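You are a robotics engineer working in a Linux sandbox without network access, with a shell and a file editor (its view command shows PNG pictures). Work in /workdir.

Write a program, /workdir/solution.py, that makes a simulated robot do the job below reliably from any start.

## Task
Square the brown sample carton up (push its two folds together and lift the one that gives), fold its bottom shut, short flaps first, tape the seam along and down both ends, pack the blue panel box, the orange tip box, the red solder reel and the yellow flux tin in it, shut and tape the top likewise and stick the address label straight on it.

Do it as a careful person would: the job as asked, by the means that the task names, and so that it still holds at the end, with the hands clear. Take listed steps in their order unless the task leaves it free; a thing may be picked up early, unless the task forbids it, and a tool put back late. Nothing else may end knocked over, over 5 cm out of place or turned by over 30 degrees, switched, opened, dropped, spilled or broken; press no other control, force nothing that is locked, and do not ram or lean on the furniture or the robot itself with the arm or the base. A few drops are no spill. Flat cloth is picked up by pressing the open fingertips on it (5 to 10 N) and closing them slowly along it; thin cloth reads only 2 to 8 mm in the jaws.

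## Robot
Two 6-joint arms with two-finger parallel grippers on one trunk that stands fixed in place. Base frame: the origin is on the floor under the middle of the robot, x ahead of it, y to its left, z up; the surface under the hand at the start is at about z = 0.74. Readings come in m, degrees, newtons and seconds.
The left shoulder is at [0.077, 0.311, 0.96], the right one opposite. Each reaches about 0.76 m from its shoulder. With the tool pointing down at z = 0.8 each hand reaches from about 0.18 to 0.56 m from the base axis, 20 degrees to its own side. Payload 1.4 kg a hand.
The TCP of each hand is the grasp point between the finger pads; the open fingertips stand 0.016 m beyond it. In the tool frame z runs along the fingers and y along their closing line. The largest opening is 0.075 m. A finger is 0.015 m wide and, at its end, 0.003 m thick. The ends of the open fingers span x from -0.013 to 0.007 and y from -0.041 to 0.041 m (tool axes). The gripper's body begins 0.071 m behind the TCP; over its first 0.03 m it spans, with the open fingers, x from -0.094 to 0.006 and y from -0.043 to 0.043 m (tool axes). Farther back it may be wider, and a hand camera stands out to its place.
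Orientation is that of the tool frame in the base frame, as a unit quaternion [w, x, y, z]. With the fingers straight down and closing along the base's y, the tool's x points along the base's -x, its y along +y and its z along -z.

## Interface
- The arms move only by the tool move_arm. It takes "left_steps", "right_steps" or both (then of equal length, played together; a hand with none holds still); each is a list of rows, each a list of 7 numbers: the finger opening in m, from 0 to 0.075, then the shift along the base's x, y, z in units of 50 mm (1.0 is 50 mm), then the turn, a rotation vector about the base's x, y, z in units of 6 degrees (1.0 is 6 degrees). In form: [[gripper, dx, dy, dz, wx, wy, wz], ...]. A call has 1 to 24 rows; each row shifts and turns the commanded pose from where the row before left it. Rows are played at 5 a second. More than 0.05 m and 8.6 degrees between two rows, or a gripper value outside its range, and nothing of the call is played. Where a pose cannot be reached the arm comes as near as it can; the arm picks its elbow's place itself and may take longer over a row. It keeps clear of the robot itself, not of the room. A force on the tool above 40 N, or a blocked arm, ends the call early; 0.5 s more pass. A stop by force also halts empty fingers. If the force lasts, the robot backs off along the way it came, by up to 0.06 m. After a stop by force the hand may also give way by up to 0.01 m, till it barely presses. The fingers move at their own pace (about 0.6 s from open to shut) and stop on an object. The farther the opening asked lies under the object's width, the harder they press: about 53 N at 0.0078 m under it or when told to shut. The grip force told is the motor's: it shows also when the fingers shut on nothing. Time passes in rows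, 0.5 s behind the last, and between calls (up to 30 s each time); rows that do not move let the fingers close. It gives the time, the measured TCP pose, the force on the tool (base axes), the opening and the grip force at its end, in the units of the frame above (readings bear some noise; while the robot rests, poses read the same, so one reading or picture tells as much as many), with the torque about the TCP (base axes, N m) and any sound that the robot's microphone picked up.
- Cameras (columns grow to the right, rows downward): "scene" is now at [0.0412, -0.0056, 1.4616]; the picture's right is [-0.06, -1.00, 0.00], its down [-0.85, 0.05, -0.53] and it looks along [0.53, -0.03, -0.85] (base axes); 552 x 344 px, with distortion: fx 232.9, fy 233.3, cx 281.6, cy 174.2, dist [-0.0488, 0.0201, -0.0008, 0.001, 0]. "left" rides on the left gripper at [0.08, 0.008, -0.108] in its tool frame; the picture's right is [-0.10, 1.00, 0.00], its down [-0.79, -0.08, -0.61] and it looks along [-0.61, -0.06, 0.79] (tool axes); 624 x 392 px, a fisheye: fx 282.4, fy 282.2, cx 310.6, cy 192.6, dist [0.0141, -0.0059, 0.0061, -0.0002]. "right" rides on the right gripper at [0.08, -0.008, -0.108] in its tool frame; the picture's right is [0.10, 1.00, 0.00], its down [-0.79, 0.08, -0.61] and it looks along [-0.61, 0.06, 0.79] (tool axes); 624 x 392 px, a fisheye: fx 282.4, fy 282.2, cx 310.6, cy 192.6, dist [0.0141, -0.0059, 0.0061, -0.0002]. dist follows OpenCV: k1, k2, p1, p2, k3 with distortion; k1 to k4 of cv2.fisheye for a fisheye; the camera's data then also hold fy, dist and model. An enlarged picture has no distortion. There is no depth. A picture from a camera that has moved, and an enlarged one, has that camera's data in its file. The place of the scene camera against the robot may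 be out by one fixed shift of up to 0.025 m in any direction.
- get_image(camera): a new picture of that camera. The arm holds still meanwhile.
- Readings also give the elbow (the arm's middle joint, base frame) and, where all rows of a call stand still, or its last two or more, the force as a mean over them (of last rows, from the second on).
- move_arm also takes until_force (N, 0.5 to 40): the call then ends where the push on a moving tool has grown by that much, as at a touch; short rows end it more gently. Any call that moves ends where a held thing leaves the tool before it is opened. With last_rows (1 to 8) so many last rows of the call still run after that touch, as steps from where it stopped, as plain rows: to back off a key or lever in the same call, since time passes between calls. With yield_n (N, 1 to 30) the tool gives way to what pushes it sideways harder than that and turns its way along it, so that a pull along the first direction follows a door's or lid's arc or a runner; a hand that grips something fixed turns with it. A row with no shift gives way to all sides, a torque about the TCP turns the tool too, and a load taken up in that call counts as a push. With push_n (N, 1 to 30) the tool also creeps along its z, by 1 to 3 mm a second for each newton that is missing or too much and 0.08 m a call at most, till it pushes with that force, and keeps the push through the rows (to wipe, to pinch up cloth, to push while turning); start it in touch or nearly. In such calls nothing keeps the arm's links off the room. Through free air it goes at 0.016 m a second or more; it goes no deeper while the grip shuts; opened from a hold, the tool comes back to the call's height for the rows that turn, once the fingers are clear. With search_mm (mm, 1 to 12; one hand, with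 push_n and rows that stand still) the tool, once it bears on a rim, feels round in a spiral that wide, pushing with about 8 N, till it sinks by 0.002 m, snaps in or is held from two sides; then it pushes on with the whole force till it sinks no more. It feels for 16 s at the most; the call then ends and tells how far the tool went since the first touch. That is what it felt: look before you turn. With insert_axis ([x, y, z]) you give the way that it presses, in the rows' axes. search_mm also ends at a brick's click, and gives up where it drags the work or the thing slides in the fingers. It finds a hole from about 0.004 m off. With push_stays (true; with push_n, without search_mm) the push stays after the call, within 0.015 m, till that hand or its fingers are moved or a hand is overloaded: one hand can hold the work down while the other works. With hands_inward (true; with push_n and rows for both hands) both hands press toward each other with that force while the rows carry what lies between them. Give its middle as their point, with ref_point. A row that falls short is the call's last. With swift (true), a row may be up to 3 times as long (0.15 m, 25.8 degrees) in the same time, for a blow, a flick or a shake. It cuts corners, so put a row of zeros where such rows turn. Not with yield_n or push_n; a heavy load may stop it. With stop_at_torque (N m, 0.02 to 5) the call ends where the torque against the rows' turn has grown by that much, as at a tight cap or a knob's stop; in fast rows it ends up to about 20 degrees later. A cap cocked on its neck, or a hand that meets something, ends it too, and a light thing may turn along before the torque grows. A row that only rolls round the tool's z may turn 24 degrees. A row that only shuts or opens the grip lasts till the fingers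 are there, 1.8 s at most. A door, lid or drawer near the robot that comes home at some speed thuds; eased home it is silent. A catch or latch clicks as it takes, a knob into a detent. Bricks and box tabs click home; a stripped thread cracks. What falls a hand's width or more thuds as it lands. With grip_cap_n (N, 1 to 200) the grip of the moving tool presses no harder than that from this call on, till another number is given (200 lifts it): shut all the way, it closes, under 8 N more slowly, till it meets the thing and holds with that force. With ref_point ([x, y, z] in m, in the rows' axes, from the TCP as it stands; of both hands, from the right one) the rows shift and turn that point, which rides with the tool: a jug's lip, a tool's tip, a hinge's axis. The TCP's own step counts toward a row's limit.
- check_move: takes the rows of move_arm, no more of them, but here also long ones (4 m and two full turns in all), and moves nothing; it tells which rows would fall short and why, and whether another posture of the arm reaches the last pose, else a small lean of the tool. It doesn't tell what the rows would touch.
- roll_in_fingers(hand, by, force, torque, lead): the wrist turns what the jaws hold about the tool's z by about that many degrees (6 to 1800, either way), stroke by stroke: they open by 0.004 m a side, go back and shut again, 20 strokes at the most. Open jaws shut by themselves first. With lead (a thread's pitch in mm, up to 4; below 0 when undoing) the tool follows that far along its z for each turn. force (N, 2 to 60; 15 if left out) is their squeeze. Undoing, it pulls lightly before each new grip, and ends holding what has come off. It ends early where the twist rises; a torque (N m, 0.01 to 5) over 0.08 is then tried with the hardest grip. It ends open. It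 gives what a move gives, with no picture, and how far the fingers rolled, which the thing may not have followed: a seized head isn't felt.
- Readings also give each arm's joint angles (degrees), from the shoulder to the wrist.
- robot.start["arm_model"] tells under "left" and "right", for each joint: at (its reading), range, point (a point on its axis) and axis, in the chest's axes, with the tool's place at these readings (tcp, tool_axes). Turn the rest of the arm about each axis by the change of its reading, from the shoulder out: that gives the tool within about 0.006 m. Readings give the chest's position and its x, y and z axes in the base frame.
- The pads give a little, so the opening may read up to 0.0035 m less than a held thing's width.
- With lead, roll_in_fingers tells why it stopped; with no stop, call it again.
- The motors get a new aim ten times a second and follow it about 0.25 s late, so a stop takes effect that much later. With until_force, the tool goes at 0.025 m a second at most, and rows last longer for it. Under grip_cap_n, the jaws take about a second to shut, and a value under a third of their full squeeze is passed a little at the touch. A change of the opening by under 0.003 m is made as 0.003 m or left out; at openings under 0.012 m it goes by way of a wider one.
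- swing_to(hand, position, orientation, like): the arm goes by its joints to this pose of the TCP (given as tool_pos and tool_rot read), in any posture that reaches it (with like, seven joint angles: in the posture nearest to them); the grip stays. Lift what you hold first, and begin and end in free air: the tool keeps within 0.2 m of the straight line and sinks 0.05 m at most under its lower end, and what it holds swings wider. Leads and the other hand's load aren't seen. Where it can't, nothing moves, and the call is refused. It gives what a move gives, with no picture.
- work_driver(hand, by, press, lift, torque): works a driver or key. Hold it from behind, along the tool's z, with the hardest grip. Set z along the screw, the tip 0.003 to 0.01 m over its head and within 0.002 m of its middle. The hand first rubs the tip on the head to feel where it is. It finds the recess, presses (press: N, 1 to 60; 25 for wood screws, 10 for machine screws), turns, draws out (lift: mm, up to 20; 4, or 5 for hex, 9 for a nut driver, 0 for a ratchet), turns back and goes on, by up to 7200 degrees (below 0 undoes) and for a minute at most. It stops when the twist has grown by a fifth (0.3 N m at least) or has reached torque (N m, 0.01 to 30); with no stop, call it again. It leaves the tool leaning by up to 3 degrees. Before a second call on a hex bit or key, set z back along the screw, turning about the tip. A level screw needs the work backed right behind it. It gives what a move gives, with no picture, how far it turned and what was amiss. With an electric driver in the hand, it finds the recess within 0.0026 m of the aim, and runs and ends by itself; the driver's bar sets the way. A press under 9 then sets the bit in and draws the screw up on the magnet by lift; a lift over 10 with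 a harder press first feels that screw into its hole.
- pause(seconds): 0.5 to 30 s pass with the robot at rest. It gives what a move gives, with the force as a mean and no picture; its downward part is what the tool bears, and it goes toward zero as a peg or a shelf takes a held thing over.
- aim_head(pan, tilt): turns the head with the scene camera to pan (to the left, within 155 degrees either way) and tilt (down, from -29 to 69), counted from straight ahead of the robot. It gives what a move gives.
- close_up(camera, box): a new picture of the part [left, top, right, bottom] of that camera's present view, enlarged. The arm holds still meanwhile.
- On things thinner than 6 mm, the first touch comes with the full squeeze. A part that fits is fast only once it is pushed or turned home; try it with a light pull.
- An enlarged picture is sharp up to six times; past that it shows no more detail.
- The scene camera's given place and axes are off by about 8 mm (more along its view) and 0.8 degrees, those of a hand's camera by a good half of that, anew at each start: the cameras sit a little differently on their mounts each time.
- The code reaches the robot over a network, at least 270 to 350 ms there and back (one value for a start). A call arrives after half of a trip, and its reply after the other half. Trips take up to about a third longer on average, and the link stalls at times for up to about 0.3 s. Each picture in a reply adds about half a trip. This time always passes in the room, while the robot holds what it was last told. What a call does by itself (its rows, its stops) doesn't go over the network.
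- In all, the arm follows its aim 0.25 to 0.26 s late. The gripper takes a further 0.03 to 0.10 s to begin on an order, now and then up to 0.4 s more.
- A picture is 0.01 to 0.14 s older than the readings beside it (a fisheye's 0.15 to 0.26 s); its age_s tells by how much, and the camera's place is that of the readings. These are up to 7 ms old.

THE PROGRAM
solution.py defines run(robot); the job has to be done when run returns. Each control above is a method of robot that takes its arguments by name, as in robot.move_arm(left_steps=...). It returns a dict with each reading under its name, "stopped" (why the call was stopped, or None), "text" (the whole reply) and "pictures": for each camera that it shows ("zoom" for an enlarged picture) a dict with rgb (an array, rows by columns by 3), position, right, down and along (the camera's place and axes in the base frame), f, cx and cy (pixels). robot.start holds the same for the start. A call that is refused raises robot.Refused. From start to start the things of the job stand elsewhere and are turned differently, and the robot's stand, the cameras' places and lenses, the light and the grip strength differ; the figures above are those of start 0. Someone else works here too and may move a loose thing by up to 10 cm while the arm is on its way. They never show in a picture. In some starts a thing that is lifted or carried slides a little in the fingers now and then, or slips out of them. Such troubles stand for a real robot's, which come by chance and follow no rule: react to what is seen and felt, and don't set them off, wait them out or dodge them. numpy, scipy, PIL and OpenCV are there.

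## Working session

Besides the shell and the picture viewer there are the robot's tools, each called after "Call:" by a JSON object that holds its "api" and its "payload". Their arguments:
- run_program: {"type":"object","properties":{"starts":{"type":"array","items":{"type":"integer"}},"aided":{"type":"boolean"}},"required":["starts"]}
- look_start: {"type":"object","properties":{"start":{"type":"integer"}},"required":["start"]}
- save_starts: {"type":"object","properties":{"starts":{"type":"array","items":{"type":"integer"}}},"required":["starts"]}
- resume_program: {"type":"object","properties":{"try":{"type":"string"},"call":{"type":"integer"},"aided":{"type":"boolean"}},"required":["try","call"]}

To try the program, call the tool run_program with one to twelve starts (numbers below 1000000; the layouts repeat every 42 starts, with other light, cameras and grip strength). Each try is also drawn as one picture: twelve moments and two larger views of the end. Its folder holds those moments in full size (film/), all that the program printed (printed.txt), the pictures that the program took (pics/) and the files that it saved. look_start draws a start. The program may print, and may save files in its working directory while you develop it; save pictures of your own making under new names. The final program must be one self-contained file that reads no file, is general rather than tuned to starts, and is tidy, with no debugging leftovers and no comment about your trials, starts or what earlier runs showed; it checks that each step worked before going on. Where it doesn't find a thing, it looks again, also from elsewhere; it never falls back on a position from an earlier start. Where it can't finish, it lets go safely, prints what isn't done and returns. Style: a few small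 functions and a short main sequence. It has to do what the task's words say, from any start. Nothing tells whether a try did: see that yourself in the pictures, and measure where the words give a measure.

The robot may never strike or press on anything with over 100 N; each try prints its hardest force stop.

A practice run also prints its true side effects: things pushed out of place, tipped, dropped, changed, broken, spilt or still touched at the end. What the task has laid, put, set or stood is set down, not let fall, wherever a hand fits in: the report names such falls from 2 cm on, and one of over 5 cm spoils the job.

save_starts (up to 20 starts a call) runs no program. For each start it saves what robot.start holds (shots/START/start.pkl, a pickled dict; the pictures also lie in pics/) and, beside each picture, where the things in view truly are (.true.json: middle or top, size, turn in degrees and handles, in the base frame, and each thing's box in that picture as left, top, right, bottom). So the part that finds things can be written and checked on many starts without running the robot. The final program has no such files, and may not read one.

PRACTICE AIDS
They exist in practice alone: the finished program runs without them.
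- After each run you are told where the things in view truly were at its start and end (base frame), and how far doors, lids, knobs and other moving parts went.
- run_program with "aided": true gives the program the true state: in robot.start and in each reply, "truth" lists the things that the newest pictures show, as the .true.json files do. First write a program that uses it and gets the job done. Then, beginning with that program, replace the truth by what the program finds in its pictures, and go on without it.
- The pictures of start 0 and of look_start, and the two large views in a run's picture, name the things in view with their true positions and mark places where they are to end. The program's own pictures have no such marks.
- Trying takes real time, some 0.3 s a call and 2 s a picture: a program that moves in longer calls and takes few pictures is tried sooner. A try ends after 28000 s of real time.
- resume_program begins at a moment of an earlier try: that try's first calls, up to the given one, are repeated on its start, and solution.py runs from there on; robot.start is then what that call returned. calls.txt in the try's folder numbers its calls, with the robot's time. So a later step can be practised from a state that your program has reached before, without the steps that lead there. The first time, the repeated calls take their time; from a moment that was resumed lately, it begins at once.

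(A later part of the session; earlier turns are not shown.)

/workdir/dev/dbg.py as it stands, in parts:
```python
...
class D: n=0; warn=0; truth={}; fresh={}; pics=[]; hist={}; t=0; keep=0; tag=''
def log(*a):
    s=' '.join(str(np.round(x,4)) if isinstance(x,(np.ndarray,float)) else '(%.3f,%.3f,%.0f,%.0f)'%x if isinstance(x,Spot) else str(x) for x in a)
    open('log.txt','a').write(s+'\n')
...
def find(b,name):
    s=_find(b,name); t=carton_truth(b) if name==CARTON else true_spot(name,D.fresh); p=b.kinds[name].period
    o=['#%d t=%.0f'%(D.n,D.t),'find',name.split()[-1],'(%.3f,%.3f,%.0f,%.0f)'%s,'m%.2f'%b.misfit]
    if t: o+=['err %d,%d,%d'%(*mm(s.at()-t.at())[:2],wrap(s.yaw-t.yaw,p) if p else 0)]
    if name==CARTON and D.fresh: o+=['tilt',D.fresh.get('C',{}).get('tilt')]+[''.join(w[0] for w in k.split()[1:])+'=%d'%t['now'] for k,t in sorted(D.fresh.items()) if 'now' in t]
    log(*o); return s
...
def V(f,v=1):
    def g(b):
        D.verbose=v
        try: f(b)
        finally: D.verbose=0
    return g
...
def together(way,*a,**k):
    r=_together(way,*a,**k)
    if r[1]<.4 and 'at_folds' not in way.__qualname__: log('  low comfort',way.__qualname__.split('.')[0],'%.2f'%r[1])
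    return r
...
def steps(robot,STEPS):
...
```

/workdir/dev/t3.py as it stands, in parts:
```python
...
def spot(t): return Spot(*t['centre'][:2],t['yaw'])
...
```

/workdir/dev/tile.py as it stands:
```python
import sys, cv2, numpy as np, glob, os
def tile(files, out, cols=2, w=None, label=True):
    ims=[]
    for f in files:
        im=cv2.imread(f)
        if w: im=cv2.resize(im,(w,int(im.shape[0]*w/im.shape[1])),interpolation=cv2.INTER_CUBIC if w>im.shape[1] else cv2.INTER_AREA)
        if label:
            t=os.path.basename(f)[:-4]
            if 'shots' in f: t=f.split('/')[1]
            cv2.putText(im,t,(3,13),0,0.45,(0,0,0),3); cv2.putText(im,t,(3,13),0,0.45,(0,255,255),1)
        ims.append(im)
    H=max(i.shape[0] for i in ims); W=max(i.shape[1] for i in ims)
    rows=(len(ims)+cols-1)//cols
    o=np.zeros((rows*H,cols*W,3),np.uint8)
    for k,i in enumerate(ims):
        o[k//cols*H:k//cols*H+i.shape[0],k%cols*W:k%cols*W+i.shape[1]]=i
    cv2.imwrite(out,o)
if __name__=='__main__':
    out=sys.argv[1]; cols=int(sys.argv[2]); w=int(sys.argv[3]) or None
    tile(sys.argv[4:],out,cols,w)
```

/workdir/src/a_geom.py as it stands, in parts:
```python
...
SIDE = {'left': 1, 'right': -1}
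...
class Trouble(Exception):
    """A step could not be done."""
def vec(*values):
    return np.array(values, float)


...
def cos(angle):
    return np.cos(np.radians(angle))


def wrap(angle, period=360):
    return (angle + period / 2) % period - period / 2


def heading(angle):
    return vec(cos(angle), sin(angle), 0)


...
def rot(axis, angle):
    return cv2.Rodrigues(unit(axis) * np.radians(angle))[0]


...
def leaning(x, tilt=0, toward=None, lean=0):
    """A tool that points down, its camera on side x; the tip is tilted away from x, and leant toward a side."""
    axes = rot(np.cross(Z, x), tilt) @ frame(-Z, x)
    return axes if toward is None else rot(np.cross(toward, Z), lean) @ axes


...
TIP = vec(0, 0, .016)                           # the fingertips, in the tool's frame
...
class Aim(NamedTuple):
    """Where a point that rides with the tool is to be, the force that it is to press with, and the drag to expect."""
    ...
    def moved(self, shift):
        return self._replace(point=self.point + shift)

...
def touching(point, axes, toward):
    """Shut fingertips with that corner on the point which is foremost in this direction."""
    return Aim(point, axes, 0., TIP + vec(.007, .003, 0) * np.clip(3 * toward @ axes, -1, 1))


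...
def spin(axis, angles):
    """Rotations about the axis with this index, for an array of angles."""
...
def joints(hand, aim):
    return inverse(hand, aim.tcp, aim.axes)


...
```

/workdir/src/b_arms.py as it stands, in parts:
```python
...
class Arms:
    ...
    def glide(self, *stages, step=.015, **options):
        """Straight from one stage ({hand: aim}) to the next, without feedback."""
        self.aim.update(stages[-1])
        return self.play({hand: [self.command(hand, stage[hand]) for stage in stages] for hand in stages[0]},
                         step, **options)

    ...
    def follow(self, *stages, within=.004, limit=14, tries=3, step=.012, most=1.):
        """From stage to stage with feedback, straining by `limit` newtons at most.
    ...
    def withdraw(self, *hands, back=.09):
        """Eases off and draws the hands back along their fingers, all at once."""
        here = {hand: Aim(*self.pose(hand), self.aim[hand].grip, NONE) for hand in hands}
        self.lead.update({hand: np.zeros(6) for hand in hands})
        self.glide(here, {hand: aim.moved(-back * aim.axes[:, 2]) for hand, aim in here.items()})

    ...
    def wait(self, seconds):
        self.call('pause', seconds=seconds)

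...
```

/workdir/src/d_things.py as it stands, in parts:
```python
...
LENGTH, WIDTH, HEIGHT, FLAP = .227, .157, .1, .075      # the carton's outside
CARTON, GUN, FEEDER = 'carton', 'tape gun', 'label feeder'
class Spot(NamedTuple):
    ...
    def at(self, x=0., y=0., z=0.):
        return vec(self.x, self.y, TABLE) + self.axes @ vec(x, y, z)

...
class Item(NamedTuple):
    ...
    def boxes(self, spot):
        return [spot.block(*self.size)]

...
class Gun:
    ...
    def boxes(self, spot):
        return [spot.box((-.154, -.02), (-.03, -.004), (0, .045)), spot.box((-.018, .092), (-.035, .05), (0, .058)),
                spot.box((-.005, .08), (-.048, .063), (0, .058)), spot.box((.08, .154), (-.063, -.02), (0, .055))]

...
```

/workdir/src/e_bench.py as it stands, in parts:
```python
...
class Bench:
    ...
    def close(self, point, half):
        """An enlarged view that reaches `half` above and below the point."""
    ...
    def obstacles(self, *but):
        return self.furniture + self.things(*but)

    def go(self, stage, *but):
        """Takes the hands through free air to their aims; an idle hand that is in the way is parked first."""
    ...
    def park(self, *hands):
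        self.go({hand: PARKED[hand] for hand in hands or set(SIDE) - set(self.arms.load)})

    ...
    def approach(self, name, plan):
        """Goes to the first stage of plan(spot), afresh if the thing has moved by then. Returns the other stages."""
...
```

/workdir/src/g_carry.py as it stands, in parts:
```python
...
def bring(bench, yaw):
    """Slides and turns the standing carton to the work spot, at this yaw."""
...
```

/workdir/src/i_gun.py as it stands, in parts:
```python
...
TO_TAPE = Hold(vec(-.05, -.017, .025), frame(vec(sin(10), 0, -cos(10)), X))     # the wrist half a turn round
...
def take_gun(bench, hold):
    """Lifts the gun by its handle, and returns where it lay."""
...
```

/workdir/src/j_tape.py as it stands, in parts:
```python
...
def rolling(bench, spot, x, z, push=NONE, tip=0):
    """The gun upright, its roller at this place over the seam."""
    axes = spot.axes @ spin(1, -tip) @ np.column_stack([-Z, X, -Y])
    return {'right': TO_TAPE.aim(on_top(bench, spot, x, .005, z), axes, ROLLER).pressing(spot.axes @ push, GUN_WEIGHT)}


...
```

View /workdir/view/t.png

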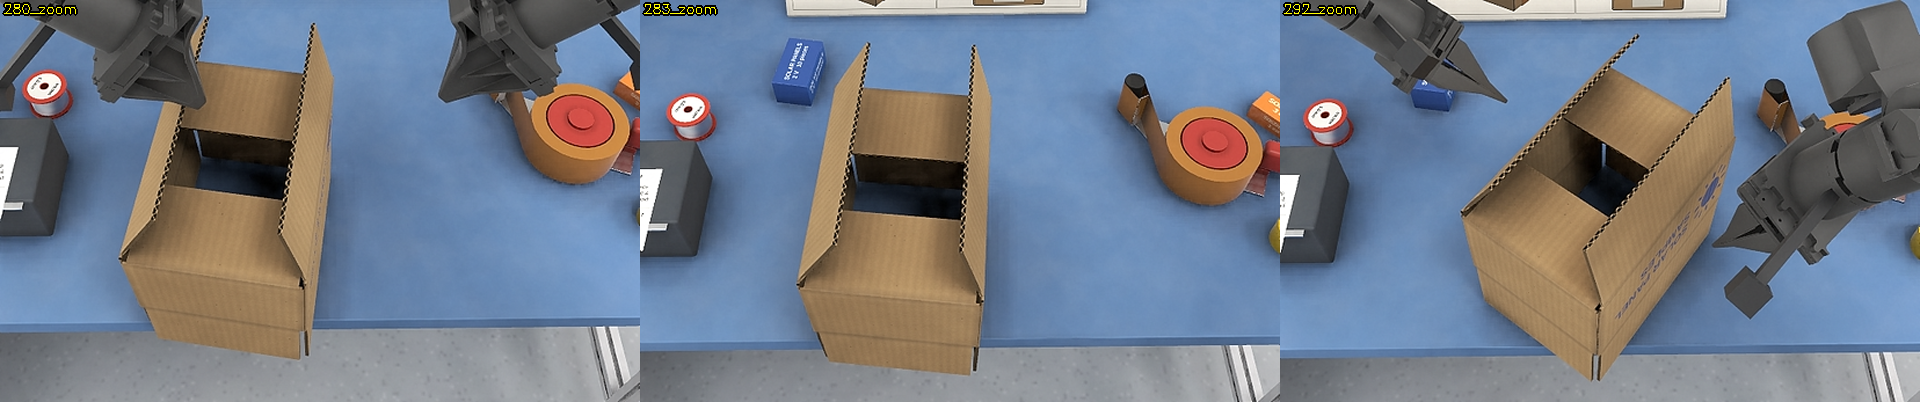

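```bash
cd /workdir && cat > src/h_flaps.py <<'EOF'


# ---------------------------------------------------------------- folding the flaps

def facing(spot, hand):
    """The spot, turned by right angles till its x points to this hand's side."""
    return spot._replace(yaw=90 * SIDE[hand] + wrap(spot.yaw, 90))


def fold(bench, plan, back):
    """Folds two opposite flaps at once, so that the carton stays put, and holds them till their creases have set."""
    arms = bench.arms
    for _ in range(3):
        stages = bench.approach(CARTON, plan)
        if (arms.follow(*stages[:-back], within=.006, tries=4, limit=16, most=.03)
                and arms.follow(stages[-back - 1], limit=16, most=.012)):
            arms.wait(20)
            arms.glide(*stages[-back:], step=.012)
            return
        arms.withdraw(*SIDE)
        bench.find(CARTON)
    raise Trouble('the flaps do not fold')


def at_flap(bench, side, angle, axes, off=0.):
    """Shut fingertips that fold the short flap on the +x side of this spot to the angle, or stand off it."""
    flap, radius = side.axes @ spin(1, -angle), np.interp(angle, (15, 75, 110), (.054, .05, .058))
    return touching(side.at(.112, 0, bench.kinds[CARTON].rim) + flap @ vec(.002 + off, 0, radius), axes, -flap[:, 0])


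def fold_short(bench):
    """Folds the short flaps far in, so that they spring back to about level."""
    def plan(spot):
        def way(hand, turn):
            def aim(angle, off=0.):
                return at_flap(bench, side, angle, leaning(heading(side.yaw + SIDE[hand] * turn), min(42, 168 - angle)), off)
            side = facing(spot, hand)
            return [aim(0, .025).moved(.05 * Z), aim(0, .025), *map(aim, range(0, 151, 10)),
                    *(aim(angle, .006) for angle in (120, 95, 70)), aim(70, .07)]
        return together(way, bench.obstacles(CARTON) + bench.kinds[CARTON].boxes(spot)[3:], (0, 12, 24))[0]

    bring(bench, -90)
    fold(bench, plan, 4)
    bench.kinds[CARTON] = bench.kinds[CARTON]._replace(pair='long')
    bench.spots[CARTON] = bench.spots[CARTON]._replace(bend=0)
    bench.find(CARTON)


def fold_long(bench):
    """Each hand's upper finger folds a long flap; the lower one meets the wall, so that neither flap gets far ahead."""
    def plan(spot):
        def way(hand, tilt):
            side = facing(spot, hand)
            axes = rot(side.axes[:, 0], -SIDE[hand] * tilt) @ leaning(SIDE[hand] * side.axes[:, 1], 0, -side.axes[:, 0], 54)
            upper = TIP + vec(-.003, .033 * np.sign(axes[2, 1]), 0)
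            return [Aim(side.at(WIDTH / 2 - inward, 0, bench.kinds[CARTON].rim + up), axes, .066, upper) for inward, up in path]
        return together(way, bench.obstacles(CARTON), (0, 15, -15, 30))[0]

    path = vec((-30, 100), (-25, 53), (0, 53), (7, 53), (14, 52), (21, 50), (28, 47), (34, 43), (35, 33), (36, 23), (36, 13),
               (36, 5), (36, 1), (34, 25), (28, 50), (-20, 90)) / 1000
    bring(bench, 0)
    fold(bench, plan, 3)
    bench.spots[CARTON] = bench.spots[CARTON]._replace(bend=52)
    bench.find(CARTON)
EOF
cat > dev/x4.py <<'EOF'
def run(robot):
    steps(robot,[('short',0),('pre',lambda b: bring(b,0)),('long',V(fold_long,2)),('turn',lambda b: bring(b,-40))])
EOF
dev/res "082_start1:short" dev/x4.py
```

```text
runs/082_start1 short call 166
16:01:37
```

Call:
{"api": "resume_program", "payload": {"try": "082_start1", "call": 166, "aided": true}}

```text
start 1: the program ran to its end; ended at 503 s after 83 calls; force stops 0; side effects: none; picture: runs/083_start1/film.png
truly, at the start (base frame, m): blue panel box middle [0.692, 0.183, 0.759], turned -10.0 degrees; brown sample carton inside top [0.463, 0.144, 0.818], turned -92.0 degrees; orange tip box middle [0.599, -0.431, 0.752], turned -138.0 degrees; red solder reel middle [0.619, 0.311, 0.756], turned 157.0 degrees; yellow flux tin middle [0.443, -0.392, 0.755], turned 170.0 degrees; address label middle [0.448, 0.335, 0.815], turned -90.0 degrees; brown sample carton back bottom flap middle [0.414, -0.005, 0.751], turned to 0.0 degrees (shut 90.0, open 0.0); brown sample carton back wall middle [0.501, -0.007, 0.751], turned to 178.0 degrees (shut 90.0, open 0.0); brown sample carton front bottom flap middle [0.419, 0.145, 0.742], turned to 0.0 degrees (shut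 90.0, open 0.0); brown sample carton left bottom flap middle [0.424, 0.18, 0.748], turned to 0.0 degrees (shut 90.0, open 0.0); label feeder middle [0.481, 0.335, 0.777], turned -90.0 degrees; brown sample carton back top flap middle [0.587, -0.01, 0.751], turned to 0.0 degrees (shut 90.0, open 0.0); red tape gun middle [0.519, -0.256, 0.769], turned 10.0 degrees; brown sample carton left wall middle [0.506, 0.178, 0.748], turned to 2.0 degrees (shut 90.0, open 0.0); brown sample carton front top flap middle [0.592, 0.14, 0.742], turned to 0.0 degrees (shut 90.0, open 0.0)
truly, at the end (base frame, m): brown sample carton middle [0.384, -0.081, 0.864], turned -35.0 degrees; blue panel box middle [0.692, 0.183, 0.759], turned -10.0 degrees; red solder reel middle [0.619, 0.311, 0.756], turned 157.0 degrees; yellow flux tin middle [0.443, -0.392, 0.755], turned 170.0 degrees; address label middle [0.448, 0.335, 0.815], turned -90.0 degrees; brown sample carton back bottom flap middle [0.459, 0.016, 0.935], turned to 52.5 degrees (shut 90.0, open 0.0); brown sample carton back wall middle [0.476, 0.041, 0.864], turned to 92.6 degrees (shut 90.0, open 0.0); brown sample carton front bottom flap middle [0.401, -0.056, 0.935], turned to 52.9 degrees (shut 90.0, open 0.0); brown sample carton left bottom flap middle [0.368, 0.021, 0.909], turned to 88.8 degrees (shut 90.0, open 0.0); brown sample carton right bottom flap middle [0.492, -0.061, 0.904], turned to 95.6 degrees (shut 90.0, open 0.0); brown sample carton front top flap middle [0.384, -0.081, 0.778], turned to 0.2 degrees (shut 90.0, open 0.0); brown sample carton back top flap middle [0.476, 0.041, 0.778], turned to 0.3 degrees (shut 90.0, open 0.0); brown sample carton left wall middle [0.338, 0.044, 0.864],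 turned to 87.4 degrees (shut 90.0, open 0.0); brown sample carton right wall middle [0.522, -0.084, 0.864], turned to 87.4 degrees (shut 90.0, open 0.0); brown sample carton left top flap middle [0.338, 0.044, 0.782], turned to 0.1 degrees (shut 90.0, open 0.0); brown sample carton right top flap middle [0.522, -0.084, 0.782], turned to 0.0 degrees (shut 90.0, open 0.0)
truly, parts that move: brown sample carton back bottom flap turns from 90 (shut) to 0 (open) degrees: 0 at the start, 0 to 90.3 on the way, 52.5 at the end; brown sample carton back wall turns from 90 (shut) to 0 (open) degrees: 178 at the start, 90.9 to 178 on the way, 92.6 at the end; brown sample carton front bottom flap turns from 90 (shut) to 0 (open) degrees: 0 at the start, 0 to 90.3 on the way, 52.9 at the end; brown sample carton left bottom flap turns from 90 (shut) to 0 (open) degrees: 0 at the start, 0 to 141.9 on the way, 88.8 at the end; brown sample carton back top flap turns from 90 (shut) to 0 (open) degrees: 0 at the start, -4.9 to 2.5 on the way, 0.3 at the end; brown sample carton left wall turns from 90 (shut) to 0 (open) degrees: 2 at the start, 2 to 89.1 on the way, 87.4 at the end; brown sample carton front top flap turns from 90 (shut) to 0 (open) degrees: 0 at the start, -0.6 to 7.6 on the way, 0.2 at the end; brown sample carton right bottom flap turns from 90 (shut) to 0 (open) degrees: 0 at the start, 0 to 158.4 on the way, 95.6 at the end
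```

```bash
cd /workdir && dev/lg 083 - 120
```

```text
runs/083_start1
#170 t=362 find carton (0.426,-0.013,-81,2) m0.02 err 3,1,0 tilt 90 lbf=86 lw=89 rbf=96
#175 t=376 find carton (0.430,-0.025,-34,0) m0.07 err 2,-1,0 tilt 90 lbf=86 lw=87 rbf=96
#178 t=388 find carton (0.429,-0.025,-33,0) m0.07 err 1,-1,0 tilt 90 lbf=86 lw=87 rbf=96
#182 t=400 find carton (0.423,-0.019,-4,1) m0.07 err -1,1,0 tilt 90 lbf=86 lw=87 rbf=96
== pre call 182 t=400
#185 t=407 find carton (0.423,-0.019,-4,1) m0.07 err -2,1,0 tilt 90 lbf=86 lw=87 rbf=96
#187 L [2 2 1] [0 1 1] w66 R [2 -3 3] [-4 1 0] w66 [416 -96] -4.0 90 lbf=86 lw=87 rbf=96
#189 L [1 0 -2] [5 0 0] w66 R [-1 -2 -3] [2 -1 1] w66 [416 -94] -4.0 90 lbf=86 lw=87 rbf=96
#191 L [2 4 -2] [1 2 0] w66 R [1 -4 -3] [1 -3 -1] w66 [418 -93] -4.0 90 bbf=4 fbf=3 lbf=86 lw=87 rbf=96
#193 L [2 7 -1] [2 5 0] w66 R [2 -6 -2] [-5 -5 0] w66 [420 -92] -3.0 90 bbf=10 fbf=8 lbf=86 lw=87 rbf=96
#195 L [2 4 -1] [0 7 1] w66 R [2 -4 -2] [0 -6 0] w65 [420 -92] -3.0 90 bbf=12 fbf=9 lbf=86 lw=87 rbf=96
#197 L [2 2 6] [-2 7 2] w65 R [2 -2 1] [-2 -7 0] w65 [420 -86] -3.0 90 bbf=25 fbf=13 lbf=86 lw=87 rbf=96
#199 L [0 -2 2] [1 5 2] w66 R [1 0 1] [1 -7 1] w65 [420 -84] -3.0 90 bbf=31 fbf=13 lbf=86 lw=87 rbf=96
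#201 L [0 2 0] [-4 6 0] w66 R [1 -2 4] [-1 -8 1] w65 [421 -79] -2.0 90 bbf=40 btf=2 fbf=14 lbf=86 lw=88 rbf=96
#203 L [0 5 3] [1 10 5] w66 R [0 -2 6] [1 -9 3] w65 [421 -81] -2.0 90 bbf=41 fbf=25 lbf=86 lw=88 rbf=96
#205 L [0 3 3] [0 11 5] w66 R [0 1 3] [0 -9 3] w65 [421 -83] -2.0 90 bbf=41 fbf=32 ftf=2 lbf=87 lw=88 rbf=96
#207 L [0 0 13] [-5 12 9] w66 R [0 2 7] [0 -8 4] w66 [421 -89] -3.0 90 bbf=39 btf=-4 fbf=46 ftf=6 lbf=88 lw=88 rbf=96
#209 L [1 -2 5] [-2 11 6] w67 R [0 2 4] [0 -7 4] w66 [420 -91] -3.0 90 bbf=44 btf=-4 fbf=50 ftf=6 lbf=88 lw=88 rbf=96
#211 L [1 -4 8] [0 11 10] w67 R [0 4 7] [0 -7 5] w66 [419 -93] -3.0 90 bbf=50 btf=-4 fbf=63 ftf=7 lbf=88 lw=88 rbf=96
#213 L [1 -4 4] [1 9 8] w67 R [-1 3 4] [0 -6 6] w66 [418 -94] -3.0 90 bbf=53 btf=-4 fbf=66 ftf=7 lbf=88 lw=88 rbf=96
#215 L [1 -4 3] [1 6 7] w67 R [-1 3 3] [1 -4 4] w66 [418 -94] -3.0 90 bbf=54 btf=-4 fbf=68 ftf=7 lbf=89 lw=88 rbf=96
#217 L [1 -4 5] [1 5 8] w67 R [-1 4 6] [1 -4 6] w63 [418 -94] -3.0 90 bbf=63 btf=-4 fbf=78 ftf=7 lbf=89 lw=88 rbf=96
#219 L [0 -4 3] [2 4 9] w67 R [-1 4 3] [1 -2 7] w67 [418 -94] -3.0 90 bbf=66 btf=-4 fbf=81 ftf=7 lbf=89 lw=88 rbf=96
#221 L [-1 -4 1] [2 3 8] w67 R [-1 4 5] [1 -1 7] w65 [417 -94] -3.0 90 bbf=78 btf=-4 fbf=90 ftf=7 lbf=90 lw=88 rbf=96
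#223 L [-1 -4 0] [-1 2 9] w67 R [0 3 4] [1 -1 8] w65 [417 -94] -3.0 90 bbf=80 btf=-4 fbf=90 ftf=7 lbf=90 lw=88 rbf=96
#225 L [-1 -3 0] [3 0 7] w67 R [-1 3 8] [-1 2 8] w65 [417 -94] -3.0 90 bbf=87 btf=-3 fbf=90 ftf=6 lbf=90 lw=88 rbf=96
#227 L [-1 -2 -2] [-2 -1 7] w67 R [1 2 8] [1 2 10] w65 [417 -93] -3.0 90 bbf=89 btf=-3 fbf=90 ftf=6 lbf=90 lw=88 rbf=96
#229 L [-1 -1 -2] [4 -1 6] w67 R [0 3 7] [5 0 11] w66 [417 -93] -3.0 90 bbf=90 btf=-2 fbf=90 ftf=5 lbf=90 lw=88 rbf=96
#231 L [-2 -1 -2] [2 -2 6] w67 R [0 2 7] [3 1 11] w66 [417 -92] -3.0 90 bbf=90 fbf=90 ftf=5 lbf=90 lw=88 rbf=96
#233 L [-2 0 -2] [1 -2 5] w67 R [0 2 6] [-1 2 12] w66 [417 -92] -3.0 90 bbf=90 fbf=90 ftf=6 lbf=90 lw=88 rbf=96
#235 L [-2 1 -2] [0 -2 4] w67 R [1 2 6] [2 2 13] w65 [417 -92] -3.0 90 bbf=90 fbf=90 ftf=6 lbf=90 lw=88 rbf=96
#237 L [-2 1 -1] [-1 1 6] w67 R [0 2 6] [1 2 15] w65 [417 -92] -3.0 90 bbf=89 fbf=90 ftf=6 lbf=90 lw=88 rbf=96
#240 L [-4 8 -31] [-1 0 0] w66 R [-17 -22 -67] [-2 0 0] w64 [404 -83] -1.0 90 bbf=52 fbf=52 lbf=88 lw=87 rbf=95
#241 t=481 find carton (0.407,-0.006,-0,52) m0.02 err -1,0,0 tilt 90 bbf=52 fbf=52 lbf=88 lw=87 rbf=95
== long call 241 t=481
#244 t=488 find carton (0.407,-0.006,0,52) m0.02 err -1,0,0 tilt 90 bbf=52 fbf=52 lbf=88 lw=87 rbf=95
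#249 t=502 find carton (0.431,-0.020,-34,54) m0.03 err 1,0,0 tilt 90 bbf=52 fbf=52 lbf=88 lw=87 rbf=95
== turn call 249 t=502
real 138 sim 502 calls 249
```

```bash
cd /workdir && cat > src/h_flaps.py <<'EOF'


# ---------------------------------------------------------------- folding the flaps

def facing(spot, hand):
    """The spot, turned by right angles till its x points to this hand's side."""
    return spot._replace(yaw=90 * SIDE[hand] + wrap(spot.yaw, 90))


def fold(bench, yaw, plan):
    """Folds two opposite flaps at once, so that the carton stays put, and holds them till their creases have set."""
    arms = bench.arms
    for _ in range(3):
        bring(bench, yaw)
        *stages, last = bench.approach(CARTON, plan)
        done = arms.follow(*stages, within=.006, tries=4, limit=16, most=.03) and arms.follow(last, limit=11, most=.012)
        arms.wait(20 if done else .5)
        arms.withdraw(*SIDE, back=.11)
        if done:
            return
        bench.find(CARTON)
    raise Trouble('the flaps do not fold')


def at_flap(bench, side, angle, axes, off=0.):
    """Shut fingertips that fold the short flap on the +x side of this spot to the angle, or stand off it."""
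    flap, radius = side.axes @ spin(1, -angle), np.interp(angle, (15, 75, 110), (.054, .05, .058))
    return touching(side.at(.112, 0, bench.kinds[CARTON].rim) + flap @ vec(.002 + off, 0, radius), axes, -flap[:, 0])


def fold_short(bench):
    """Folds the short flaps far in, so that they spring back to about level."""
    def plan(spot):
        def way(hand, turn):
            def aim(angle, off=0.):
                return at_flap(bench, side, angle, leaning(heading(side.yaw + SIDE[hand] * turn), min(42, 168 - angle)), off)
            side = facing(spot, hand)
            return [aim(0, .025).moved(.05 * Z), aim(0, .025), *map(aim, range(0, 151, 10))]
        return together(way, bench.obstacles(CARTON) + bench.kinds[CARTON].boxes(spot)[3:], (0, 12, 24))[0]

    fold(bench, -90, plan)
    bench.kinds[CARTON] = bench.kinds[CARTON]._replace(pair='long')
    bench.spots[CARTON] = bench.spots[CARTON]._replace(bend=0)
    bench.find(CARTON)


def fold_long(bench):
    """Each hand's upper finger folds a long flap; the lower one meets the wall, so that neither flap gets far ahead."""
    def plan(spot):
        def way(hand, tilt):
            def aim(gap, up, lean=54):
                axes = rot(out, -SIDE[hand] * tilt) @ leaning(SIDE[hand] * side.axes[:, 1], 0, -out, lean)
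                return Aim(side.at(WIDTH / 2 + gap - .066 * cos(lean), 0, bench.kinds[CARTON].rim + up), axes, .066,
                           TIP + vec(-.003, .033 * np.sign(axes[2, 1]), 0))
            side = facing(spot, hand)
            out = side.axes[:, 0]
            return [aim(.07, .1), aim(.064, .053), *(aim(*place) for place in np.linspace((.039, .055), (.011, .049), 5)),
                    *(aim(.004, *place) for place in np.linspace((.044, 54), (.003, 42), 6))]
        return together(way, bench.obstacles(CARTON), (0, 15, -15, 30))[0]

    fold(bench, 0, plan)
    bench.spots[CARTON] = bench.spots[CARTON]._replace(bend=52)
    bench.find(CARTON)
EOF
cat > dev/x4.py <<'EOF'
def run(robot):
    D.keep=1
    steps(robot,[('stand',0),('short',fold_short),('long',fold_long),('turn',lambda b: bring(b,-40)),('strip',V(lay_strip,2))])
EOF
dev/res "077_start8:stand 077_start6:stand 077_start1:stand" dev/x4.py
```

```text
runs/077_start8 stand call 131
runs/077_start6 stand call 109
runs/077_start1 stand call 109
16:06:03
```

Call:
{"api": "resume_program", "payload": {"try": "077_start1", "call": 109, "aided": true}}

```text
start 1: the program ran to its end; ended at 568 s after 165 calls; force stops 0; side effects: so carton back bottom is still touched; so carton front bottom is still touched; so gun is still touched; picture: runs/084_start1/film.png
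truly, at the start (base frame, m): blue panel box middle [0.692, 0.183, 0.759], turned -10.0 degrees; brown sample carton inside top [0.463, 0.144, 0.818], turned -92.0 degrees; orange tip box middle [0.599, -0.431, 0.752], turned -138.0 degrees; red solder reel middle [0.619, 0.311, 0.756], turned 157.0 degrees; yellow flux tin middle [0.443, -0.392, 0.755], turned 170.0 degrees; address label middle [0.448, 0.335, 0.815], turned -90.0 degrees; brown sample carton back bottom flap middle [0.414, -0.005, 0.751], turned to 0.0 degrees (shut 90.0, open 0.0); brown sample carton back wall middle [0.501, -0.007, 0.751], turned to 178.0 degrees (shut 90.0, open 0.0); brown sample carton front bottom flap middle [0.419, 0.145, 0.742], turned to 0.0 degrees (shut 90.0, open 0.0); brown sample carton left bottom flap middle [0.424, 0.18, 0.748], turned to 0.0 degrees (shut 90.0, open 0.0); label feeder middle [0.481, 0.335, 0.777], turned -90.0 degrees; brown sample carton back top flap middle [0.587, -0.01, 0.751], turned to 0.0 degrees (shut 90.0, open 0.0); red tape gun middle [0.519, -0.256, 0.769], turned 10.0 degrees; brown sample carton left wall middle [0.506, 0.178, 0.748], turned to 2.0 degrees (shut 90.0, open 0.0); brown sample carton front top flap middle [0.592, 0.14, 0.742], turned to 0.0 degrees (shut 90.0, open 0.0)
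truly, at the end (base frame, m): brown sample carton middle [0.361, -0.068, 0.87], turned -36.0 degrees; blue panel box middle [0.692, 0.183, 0.759], turned -10.0 degrees; orange tip box middle [0.599, -0.431, 0.752], turned -138.0 degrees; red solder reel middle [0.619, 0.311, 0.756], turned 157.0 degrees; yellow flux tin middle [0.443, -0.392, 0.755], turned 170.0 degrees; address label middle [0.448, 0.335, 0.815], turned -90.0 degrees; brown sample carton left bottom flap middle [0.343, 0.036, 0.908], turned to 89.5 degrees (shut 90.0, open 0.0); red tape gun middle [0.517, -0.084, 1.066], turned -55.0 degrees; brown sample carton left wall middle [0.319, 0.057, 0.859], turned to 87.6 degrees (shut 90.0, open 0.0); brown sample carton front bottom flap middle [0.376, -0.035, 0.926], turned to 80.9 degrees (shut 90.0, open 0.0); brown sample carton back bottom flap middle [0.427, 0.024, 0.928], turned to 82.6 degrees (shut 90.0, open 0.0); brown sample carton back wall middle [0.456, 0.053, 0.877], turned to 92.4 degrees (shut 90.0, open 0.0); brown sample carton left top flap middle [0.331, 0.052, 0.778], turned to 2.7 degrees (shut 90.0, open 0.0); brown sample carton right bottom flap middle [0.464, -0.048, 0.922], turned to 97.7 degrees (shut 90.0, open 0.0); brown sample carton front top flap middle [0.372, -0.073, 0.785], turned to -0.9 degrees (shut 90.0, open 0.0); brown sample carton right wall middle [0.498, -0.073, 0.888], turned to 87.6 degrees (shut 90.0, open 0.0)
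truly, parts that move: brown sample carton back bottom flap turns from 90 (shut) to 0 (open) degrees: 0 at the start, 0 to 90.4 on the way, 82.6 at the end; brown sample carton back wall turns from 90 (shut) to 0 (open) degrees: 178 at the start, 90.6 to 178 on the way, 92.4 at the end; brown sample carton front bottom flap turns from 90 (shut) to 0 (open) degrees: 0 at the start, 0 to 90.3 on the way, 80.9 at the end; brown sample carton left bottom flap turns from 90 (shut) to 0 (open) degrees: 0 at the start, 0 to 139.6 on the way, 89.5 at the end; brown sample carton back top flap turns from 90 (shut) to 0 (open) degrees: 0 at the start, -4.7 to 2.2 on the way, -0.1 at the end; brown sample carton left wall turns from 90 (shut) to 0 (open) degrees: 2 at the start, 2 to 89.4 on the way, 87.6 at the end; brown sample carton front top flap turns from 90 (shut) to 0 (open) degrees: 0 at the start, -2.1 to 7.4 on the way, -0.9 at the end; brown sample carton right bottom flap turns from 90 (shut) to 0 (open) degrees: 0 at the start, 0 to 161.2 on the way, 97.7 at the end
```

```bash
cd /workdir && dev/lg 084 - 120
```

```text
runs/084_start1
#112 t=273 find carton (0.429,-0.021,-81,1) m0.03 err 2,2,0 tilt 90 lw=87
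#140 t=330 find carton (0.428,-0.007,-79,3) m0.01 err 3,1,0 tilt 90 lbf=84 lw=89 rbf=98
== short call 140 t=330
#144 t=344 find carton (0.428,-0.007,-80,2) m0.01 err 3,1,0 tilt 90 lbf=84 lw=89 rbf=98
#149 t=359 find carton (0.429,-0.021,-34,1) m0.07 err 1,0,0 tilt 90 lbf=84 lw=87 rbf=97
#152 t=370 find carton (0.430,-0.022,-34,1) m0.07 err 2,0,0 tilt 90 lbf=84 lw=87 rbf=97
#156 t=381 find carton (0.425,-0.018,-5,1) m0.07 err -2,1,0 tilt 90 lbf=84 lw=87 rbf=97
#159 t=389 find carton (0.425,-0.018,-5,1) m0.07 err -2,1,0 tilt 90 lbf=84 lw=87 rbf=97
#185 t=443 find carton (0.427,-0.009,-4,54) m0.02 err 0,0,0 tilt 90 bbf=53 fbf=53 lbf=88 lw=88 rbf=97
== long call 185 t=443
#188 t=450 find carton (0.426,-0.009,-4,54) m0.02 err -1,0,0 tilt 90 bbf=53 fbf=53 lbf=88 lw=88 rbf=97
#193 t=463 find carton (0.431,-0.020,-33,55) m0.02 err 1,-1,1 tilt 90 bbf=53 fbf=53 lbf=88 lw=87 rbf=97
== turn call 193 t=463
#196 t=475 find gun (0.541,-0.352,69,0) m0.03 err 3,-3,1
#198 R [2 -4 4] [-1 1 0] w60 [385 -82] -34.0 90 fbf=53 lbf=88 lw=87 rbf=97
#200 R [-1 0 -2] [-3 1 0] w60 [385 -82] -34.0 90 fbf=53 lbf=88 lw=87 rbf=97
#202 R [1 -1 2] [0 0 0] w60 [385 -82] -34.0 90 fbf=53 lbf=88 lw=87 rbf=97
#206 R [3 1 -6] [3 -1 -5] w21 [385 -82] -34.0 90 bbf=53 fbf=53 lbf=88 lw=87 rbf=97
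#209 t=496 find carton (0.431,-0.020,-33,54) m0.07 err 4,-2,1 tilt 90 bbf=53 fbf=53 lbf=88 rbf=97
#211 t=501 find carton (0.431,-0.021,-33,54) m0.08 err 1,-2,1 tilt 90 bbf=53 fbf=53 lbf=88 lw=87 rbf=97
#213 L [3 1 4] [1 -2 2] w75 [385 -82] -34.0 90 bbf=53 fbf=53 lbf=88 lw=87 rbf=97
#215 L [0 1 -1] [1 1 0] w75 [385 -82] -34.0 90 bbf=53 fbf=53 lbf=88 lw=87 rbf=97
#217 L [-6 6 -10] [0 1 2] w64 [385 -81] -34.0 90 bbf=63 fbf=63 lbf=89 lw=87 rbf=97
#219 L [-5 5 -10] [-2 2 0] w64 [385 -81] -34.0 90 bbf=63 fbf=63 lbf=89 lw=87 rbf=97
#221 L [-1 2 0] [0 0 2] w54 [385 -82] -34.0 90 bbf=64 fbf=64 lbf=89 lw=87 rbf=97
#223 L [4 -5 8] [0 1 4] w46 [385 -82] -34.0 90 bbf=68 fbf=65 lbf=89 lw=87 rbf=97
#225 L [5 -4 5] [-3 2 3] w46 [385 -82] -34.0 90 bbf=70 fbf=67 lbf=89 lw=87 rbf=97
#227 L [5 -5 8] [1 -1 5] w43 [385 -82] -34.0 90 bbf=77 fbf=74 lbf=89 lw=87 rbf=97
#229 L [3 -4 6] [-2 1 6] w43 [385 -82] -34.0 90 bbf=79 fbf=77 lbf=89 lw=87 rbf=97
#231 L [-2 0 -3] [-1 0 10] w40 [382 -80] -34.0 90 bbf=90 fbf=90 lbf=90 lw=87 rbf=97
#232 t=523 find carton (0.431,-0.019,-33,90) m0.05 err 8,-3,1 tilt 90 bbf=90 fbf=90 lbf=90 lw=87 rbf=97
#234 R [-9 0 -5] [6 0 -4] w21 [382 -80] -34.0 90 bbf=90 fbf=90 lbf=90 lw=87 rbf=97
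#236 R [-3 0 0] [8 1 -2] w21 [382 -80] -34.0 90 bbf=90 fbf=90 lbf=90 lw=87 rbf=97
#238 R [-1 -2 -3] [2 0 -4] w21 [382 -80] -34.0 90 bbf=90 fbf=90 lbf=90 lw=87 rbf=97
#240 R [0 1 1] [2 0 -4] w21 [382 -80] -34.0 90 bbf=90 fbf=90 lbf=90 lw=87 rbf=97
#242 R [-19 8 -1] [-1 -2 -4] w21 [382 -80] -34.0 90 bbf=90 fbf=90 lbf=90 lw=87 rbf=97
#244 R [-19 10 -2] [7 -2 -3] w21 [382 -80] -34.0 90 bbf=90 fbf=90 lbf=90 lw=87 rbf=97
#246 R [-20 9 -4] [2 -2 -5] w21 [382 -80] -34.0 90 bbf=90 fbf=90 lbf=90 lw=87 rbf=97
#248 R [-18 11 -2] [-1 -2 -7] w21 [382 -80] -34.0 90 bbf=90 fbf=90 lbf=90 lw=87 rbf=97
#250 R [-18 13 0] [-1 -2 -6] w21 [381 -80] -34.0 90 bbf=90 fbf=90 lbf=90 lw=87 rbf=97
#252 R [-20 2 -17] [1 -1 -5] w21 [381 -80] -34.0 90 bbf=90 fbf=90 lbf=90 lw=87 rbf=97
#254 R [-17 6 -10] [-4 -2 -6] w21 [381 -80] -34.0 90 bbf=90 fbf=90 lbf=90 lw=87 rbf=97
#256 R [-3 -8 -26] [4 0 -2] w21 [381 -80] -34.0 90 bbf=90 fbf=90 lbf=90 lw=87 rbf=97
#258 R [-1 -3 -22] [-2 1 -4] w21 [381 -80] -34.0 90 bbf=90 fbf=90 lbf=90 lw=87 rbf=97
#260 R [20 -10 -19] [4 -1 -3] w21 [381 -80] -34.0 90 bbf=90 fbf=90 lbf=90 lw=87 rbf=97
#262 R [19 -9 -19] [0 -2 -5] w21 [381 -79] -34.0 90 bbf=90 fbf=90 lbf=90 lw=87 rbf=97
#264 R [36 -17 -9] [6 -3 -2] w21 [376 -75] -34.0 89 bbf=90 fbf=90 lbf=90 lw=87 rbf=97
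#266 R [34 -14 -8] [6 -5 -3] w21 [375 -74] -34.0 89 bbf=90 fbf=90 ftf=-2 lbf=90 lw=87 rbf=97
#268 R [46 -18 -1] [10 -5 0] w22 [368 -70] -35.0 88 bbf=90 fbf=90 lbf=90 lw=87 rbf=97
#270 R [39 -14 -1] [6 -7 -3] w22 [367 -69] -35.0 88 bbf=90 fbf=90 lbf=90 ltf=2 lw=87 rbf=97
#272 R [52 -18 9] [11 -7 0] w23 [360 -65] -35.0 88 bbf=90 fbf=90 lbf=90 ltf=2 lw=87 rbf=97
 ! 273 move_arm ['heard: rip', 'stopped in row 1 (right hand): the arm was blocked']
#274 R [72 -49 -3] [4 -1 -2] w21 [361 -68] -36.0 88 bbf=82 fbf=80 lbf=89 ltf=2 lw=87 rbf=97
== strip call 274 t=567
real 252 sim 567 calls 274
```

```bash
cd /workdir && python3 dev/tile.py view/t.png 3 640 $(ls runs/084_start1/pics/*zoom.png | tail -21 | sed -n '3p;6p;10p;14p;16p;20p')
```

```text
(no output)
```

View /workdir/view/t.png

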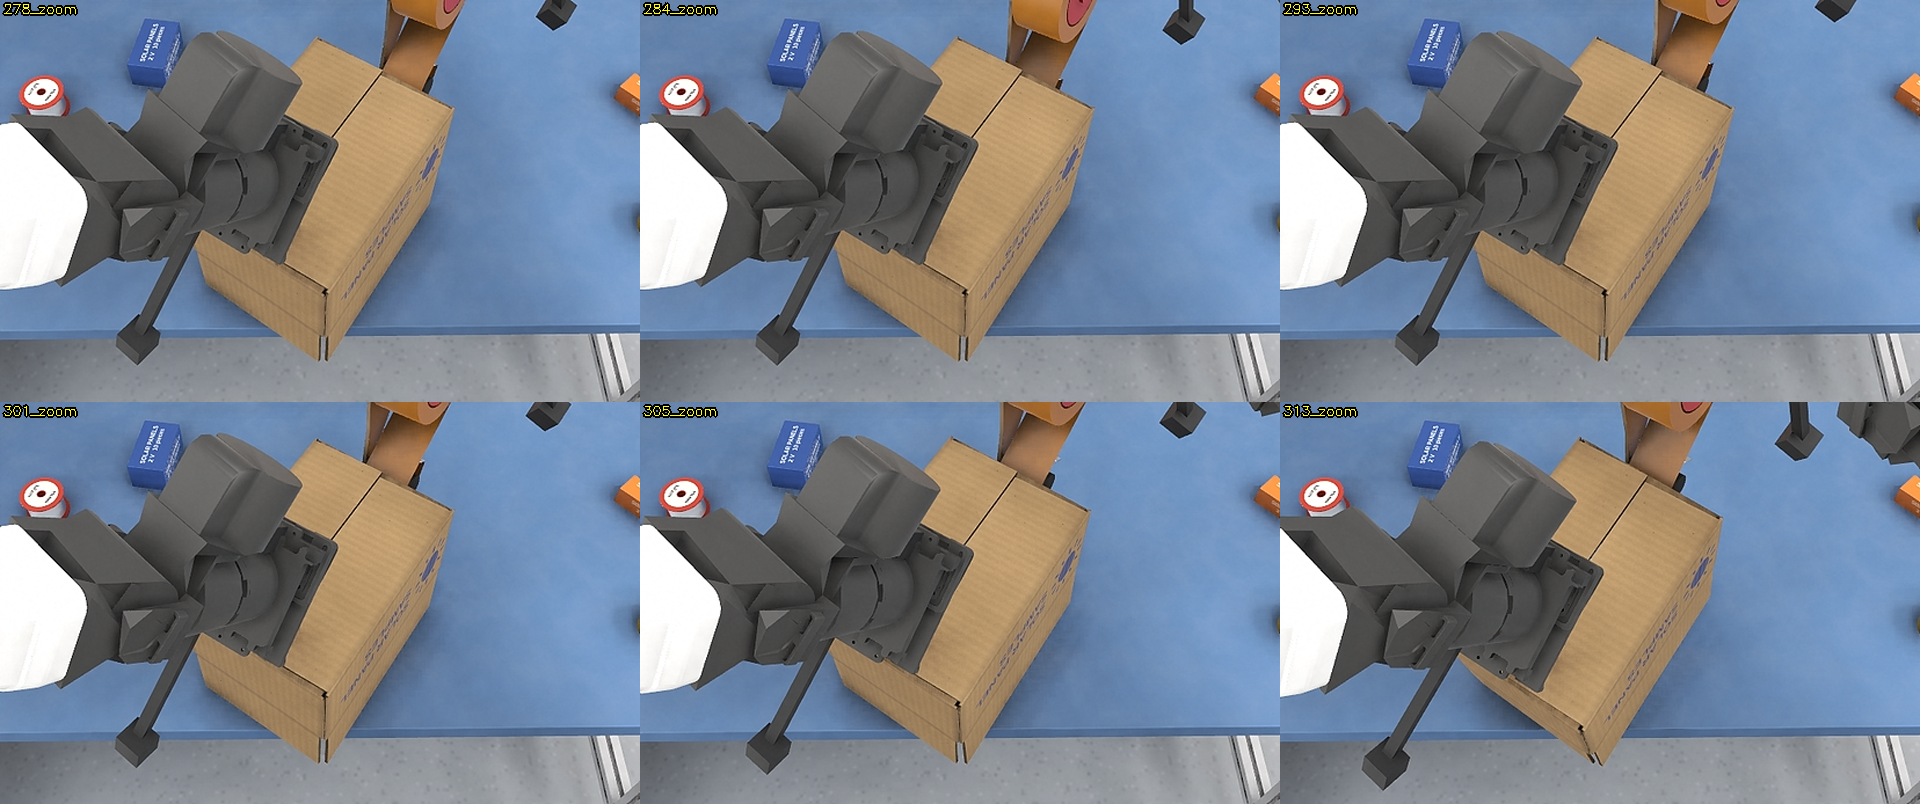

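View /workdir/runs/084_start1/film.png

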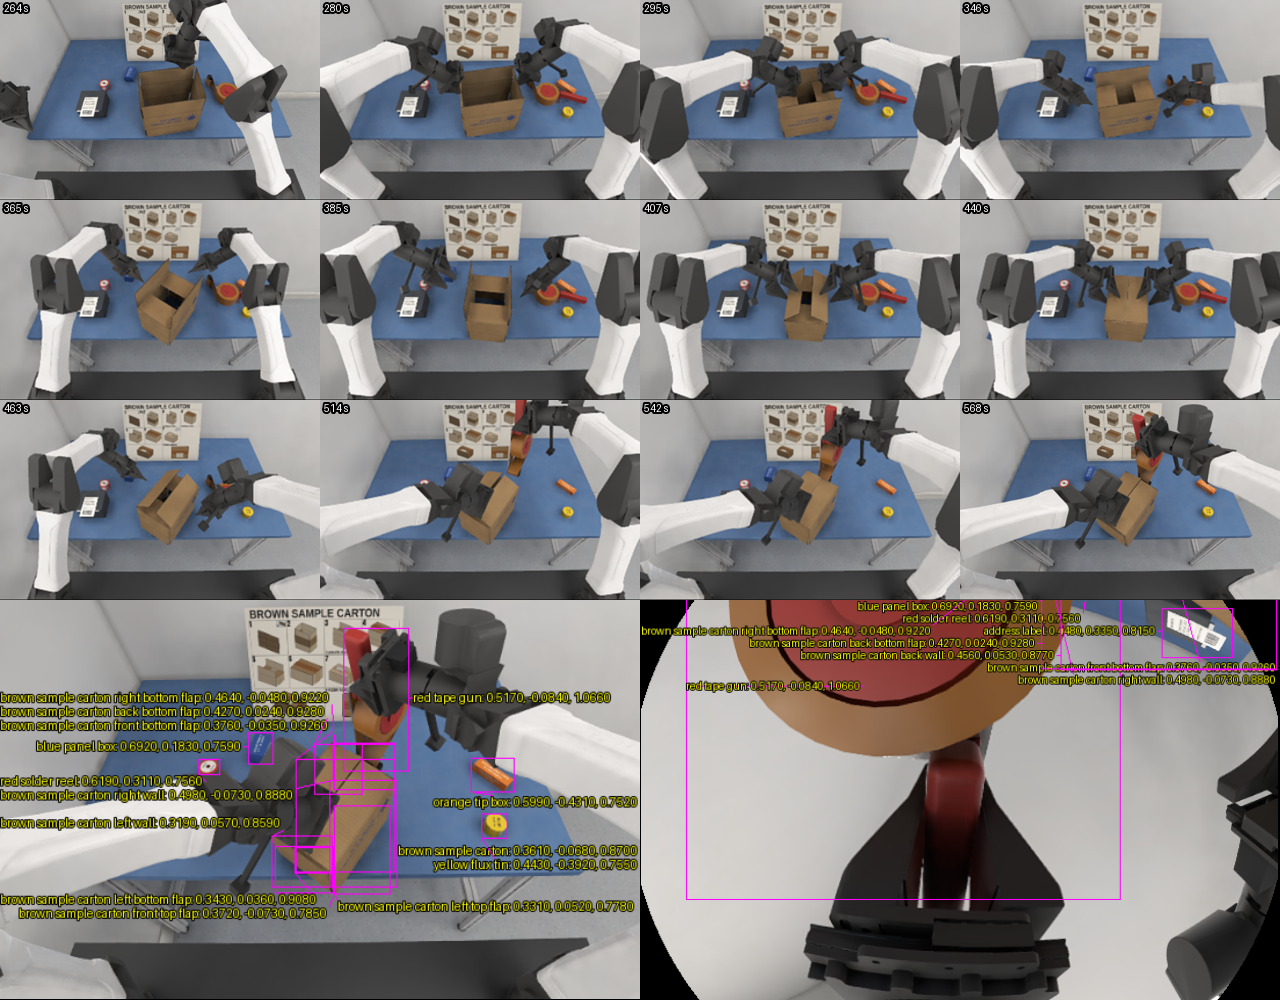

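```bash
cd /workdir && cat > dev/x4.py <<'EOF'
def look(b):
    s=b.spots[GUN]; b.park()
    b.close(s.at(.12,-.04,.04),.04)
    a=b.arms
    take_gun(b,TO_TAPE); spot=b.spots[CARTON]
    for turn,x,z in ((0,.16,.05),(-40,.2,.07),(35,.2,.07)):
        sp=spot._replace(yaw=spot.yaw+turn)
        st_=rolling(b,sp,x,z); b.go(st_); a.follow(st_); b.close(st_['right'].point+.02*Z,.06); b.close(st_['right'].point+.05*Z,.14)
        log(joints('right',st_['right']))
def run(robot):
    D.keep=1
    steps(robot,[('turn',0),('look',look)])
EOF
dev/res "084_start1:turn" dev/x4.py
```

```text
runs/084_start1 turn call 193
16:12:36
```

Call:
{"api": "resume_program", "payload": {"try": "084_start1", "call": 193, "aided": true}}

```text
start 1: the program ran to its end; ended at 520 s after 30 calls; force stops 0; side effects: so gun is still touched; picture: runs/085_start1/film.png
truly, at the start (base frame, m): blue panel box middle [0.692, 0.183, 0.759], turned -10.0 degrees; brown sample carton inside top [0.463, 0.144, 0.818], turned -92.0 degrees; orange tip box middle [0.599, -0.431, 0.752], turned -138.0 degrees; red solder reel middle [0.619, 0.311, 0.756], turned 157.0 degrees; yellow flux tin middle [0.443, -0.392, 0.755], turned 170.0 degrees; address label middle [0.448, 0.335, 0.815], turned -90.0 degrees; brown sample carton back bottom flap middle [0.414, -0.005, 0.751], turned to 0.0 degrees (shut 90.0, open 0.0); brown sample carton back wall middle [0.501, -0.007, 0.751], turned to 178.0 degrees (shut 90.0, open 0.0); brown sample carton front bottom flap middle [0.419, 0.145, 0.742], turned to 0.0 degrees (shut 90.0, open 0.0); brown sample carton left bottom flap middle [0.424, 0.18, 0.748], turned to 0.0 degrees (shut 90.0, open 0.0); label feeder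 middle [0.481, 0.335, 0.777], turned -90.0 degrees; brown sample carton back top flap middle [0.587, -0.01, 0.751], turned to 0.0 degrees (shut 90.0, open 0.0); red tape gun middle [0.519, -0.256, 0.769], turned 10.0 degrees; brown sample carton left wall middle [0.506, 0.178, 0.748], turned to 2.0 degrees (shut 90.0, open 0.0); brown sample carton front top flap middle [0.592, 0.14, 0.742], turned to 0.0 degrees (shut 90.0, open 0.0)
truly, at the end (base frame, m): brown sample carton middle [0.348, -0.057, 0.864], turned -26.0 degrees; blue panel box middle [0.692, 0.183, 0.759], turned -10.0 degrees; brown sample carton inside top [0.381, 0.012, 0.906], turned -26.0 degrees; red solder reel middle [0.619, 0.311, 0.756], turned 157.0 degrees; address label middle [0.448, 0.335, 0.815], turned -90.0 degrees; red tape gun middle [0.57, -0.039, 0.996], turned -145.0 degrees; brown sample carton right bottom flap middle [0.452, -0.02, 0.903], turned to 97.7 degrees (shut 90.0, open 0.0); brown sample carton right wall middle [0.485, -0.037, 0.864], turned to 87.4 degrees (shut 90.0, open 0.0); brown sample carton back bottom flap middle [0.407, 0.051, 0.935], turned to 53.1 degrees (shut 90.0, open 0.0); brown sample carton front bottom flap middle [0.361, -0.029, 0.935], turned to 52.9 degrees (shut 90.0, open 0.0); brown sample carton back wall middle [0.42, 0.079, 0.864], turned to 92.6 degrees (shut 90.0, open 0.0); brown sample carton right top flap middle [0.485, -0.038, 0.782], turned to 0.0 degrees (shut 90.0, open 0.0); brown sample carton left bottom flap middle [0.317, 0.042, 0.909], turned to 88.8 degrees (shut 90.0, open 0.0); brown sample carton back top flap middle [0.42, 0.079, 0.778], turned to -0.1 degrees (shut 90.0, open 0.0); label feeder middle [0.481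, 0.335, 0.777], turned -90.0 degrees; brown sample carton left wall middle [0.283, 0.06, 0.864], turned to 87.4 degrees (shut 90.0, open 0.0)
truly, parts that move: brown sample carton back bottom flap turns from 90 (shut) to 0 (open) degrees: 0 at the start, 0 to 90.3 on the way, 53.1 at the end; brown sample carton back wall turns from 90 (shut) to 0 (open) degrees: 178 at the start, 90.6 to 178 on the way, 92.6 at the end; brown sample carton front bottom flap turns from 90 (shut) to 0 (open) degrees: 0 at the start, 0 to 90.3 on the way, 52.9 at the end; brown sample carton left bottom flap turns from 90 (shut) to 0 (open) degrees: 0 at the start, 0 to 139.6 on the way, 88.8 at the end; brown sample carton back top flap turns from 90 (shut) to 0 (open) degrees: 0 at the start, -4.7 to 2.2 on the way, -0.1 at the end; brown sample carton left wall turns from 90 (shut) to 0 (open) degrees: 2 at the start, 2 to 89.4 on the way, 87.4 at the end; brown sample carton front top flap turns from 90 (shut) to 0 (open) degrees: 0 at the start, -0.8 to 7.4 on the way, 0.3 at the end; brown sample carton right bottom flap turns from 90 (shut) to 0 (open) degrees: 0 at the start, 0 to 161.2 on the way, 97.7 at the end
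```

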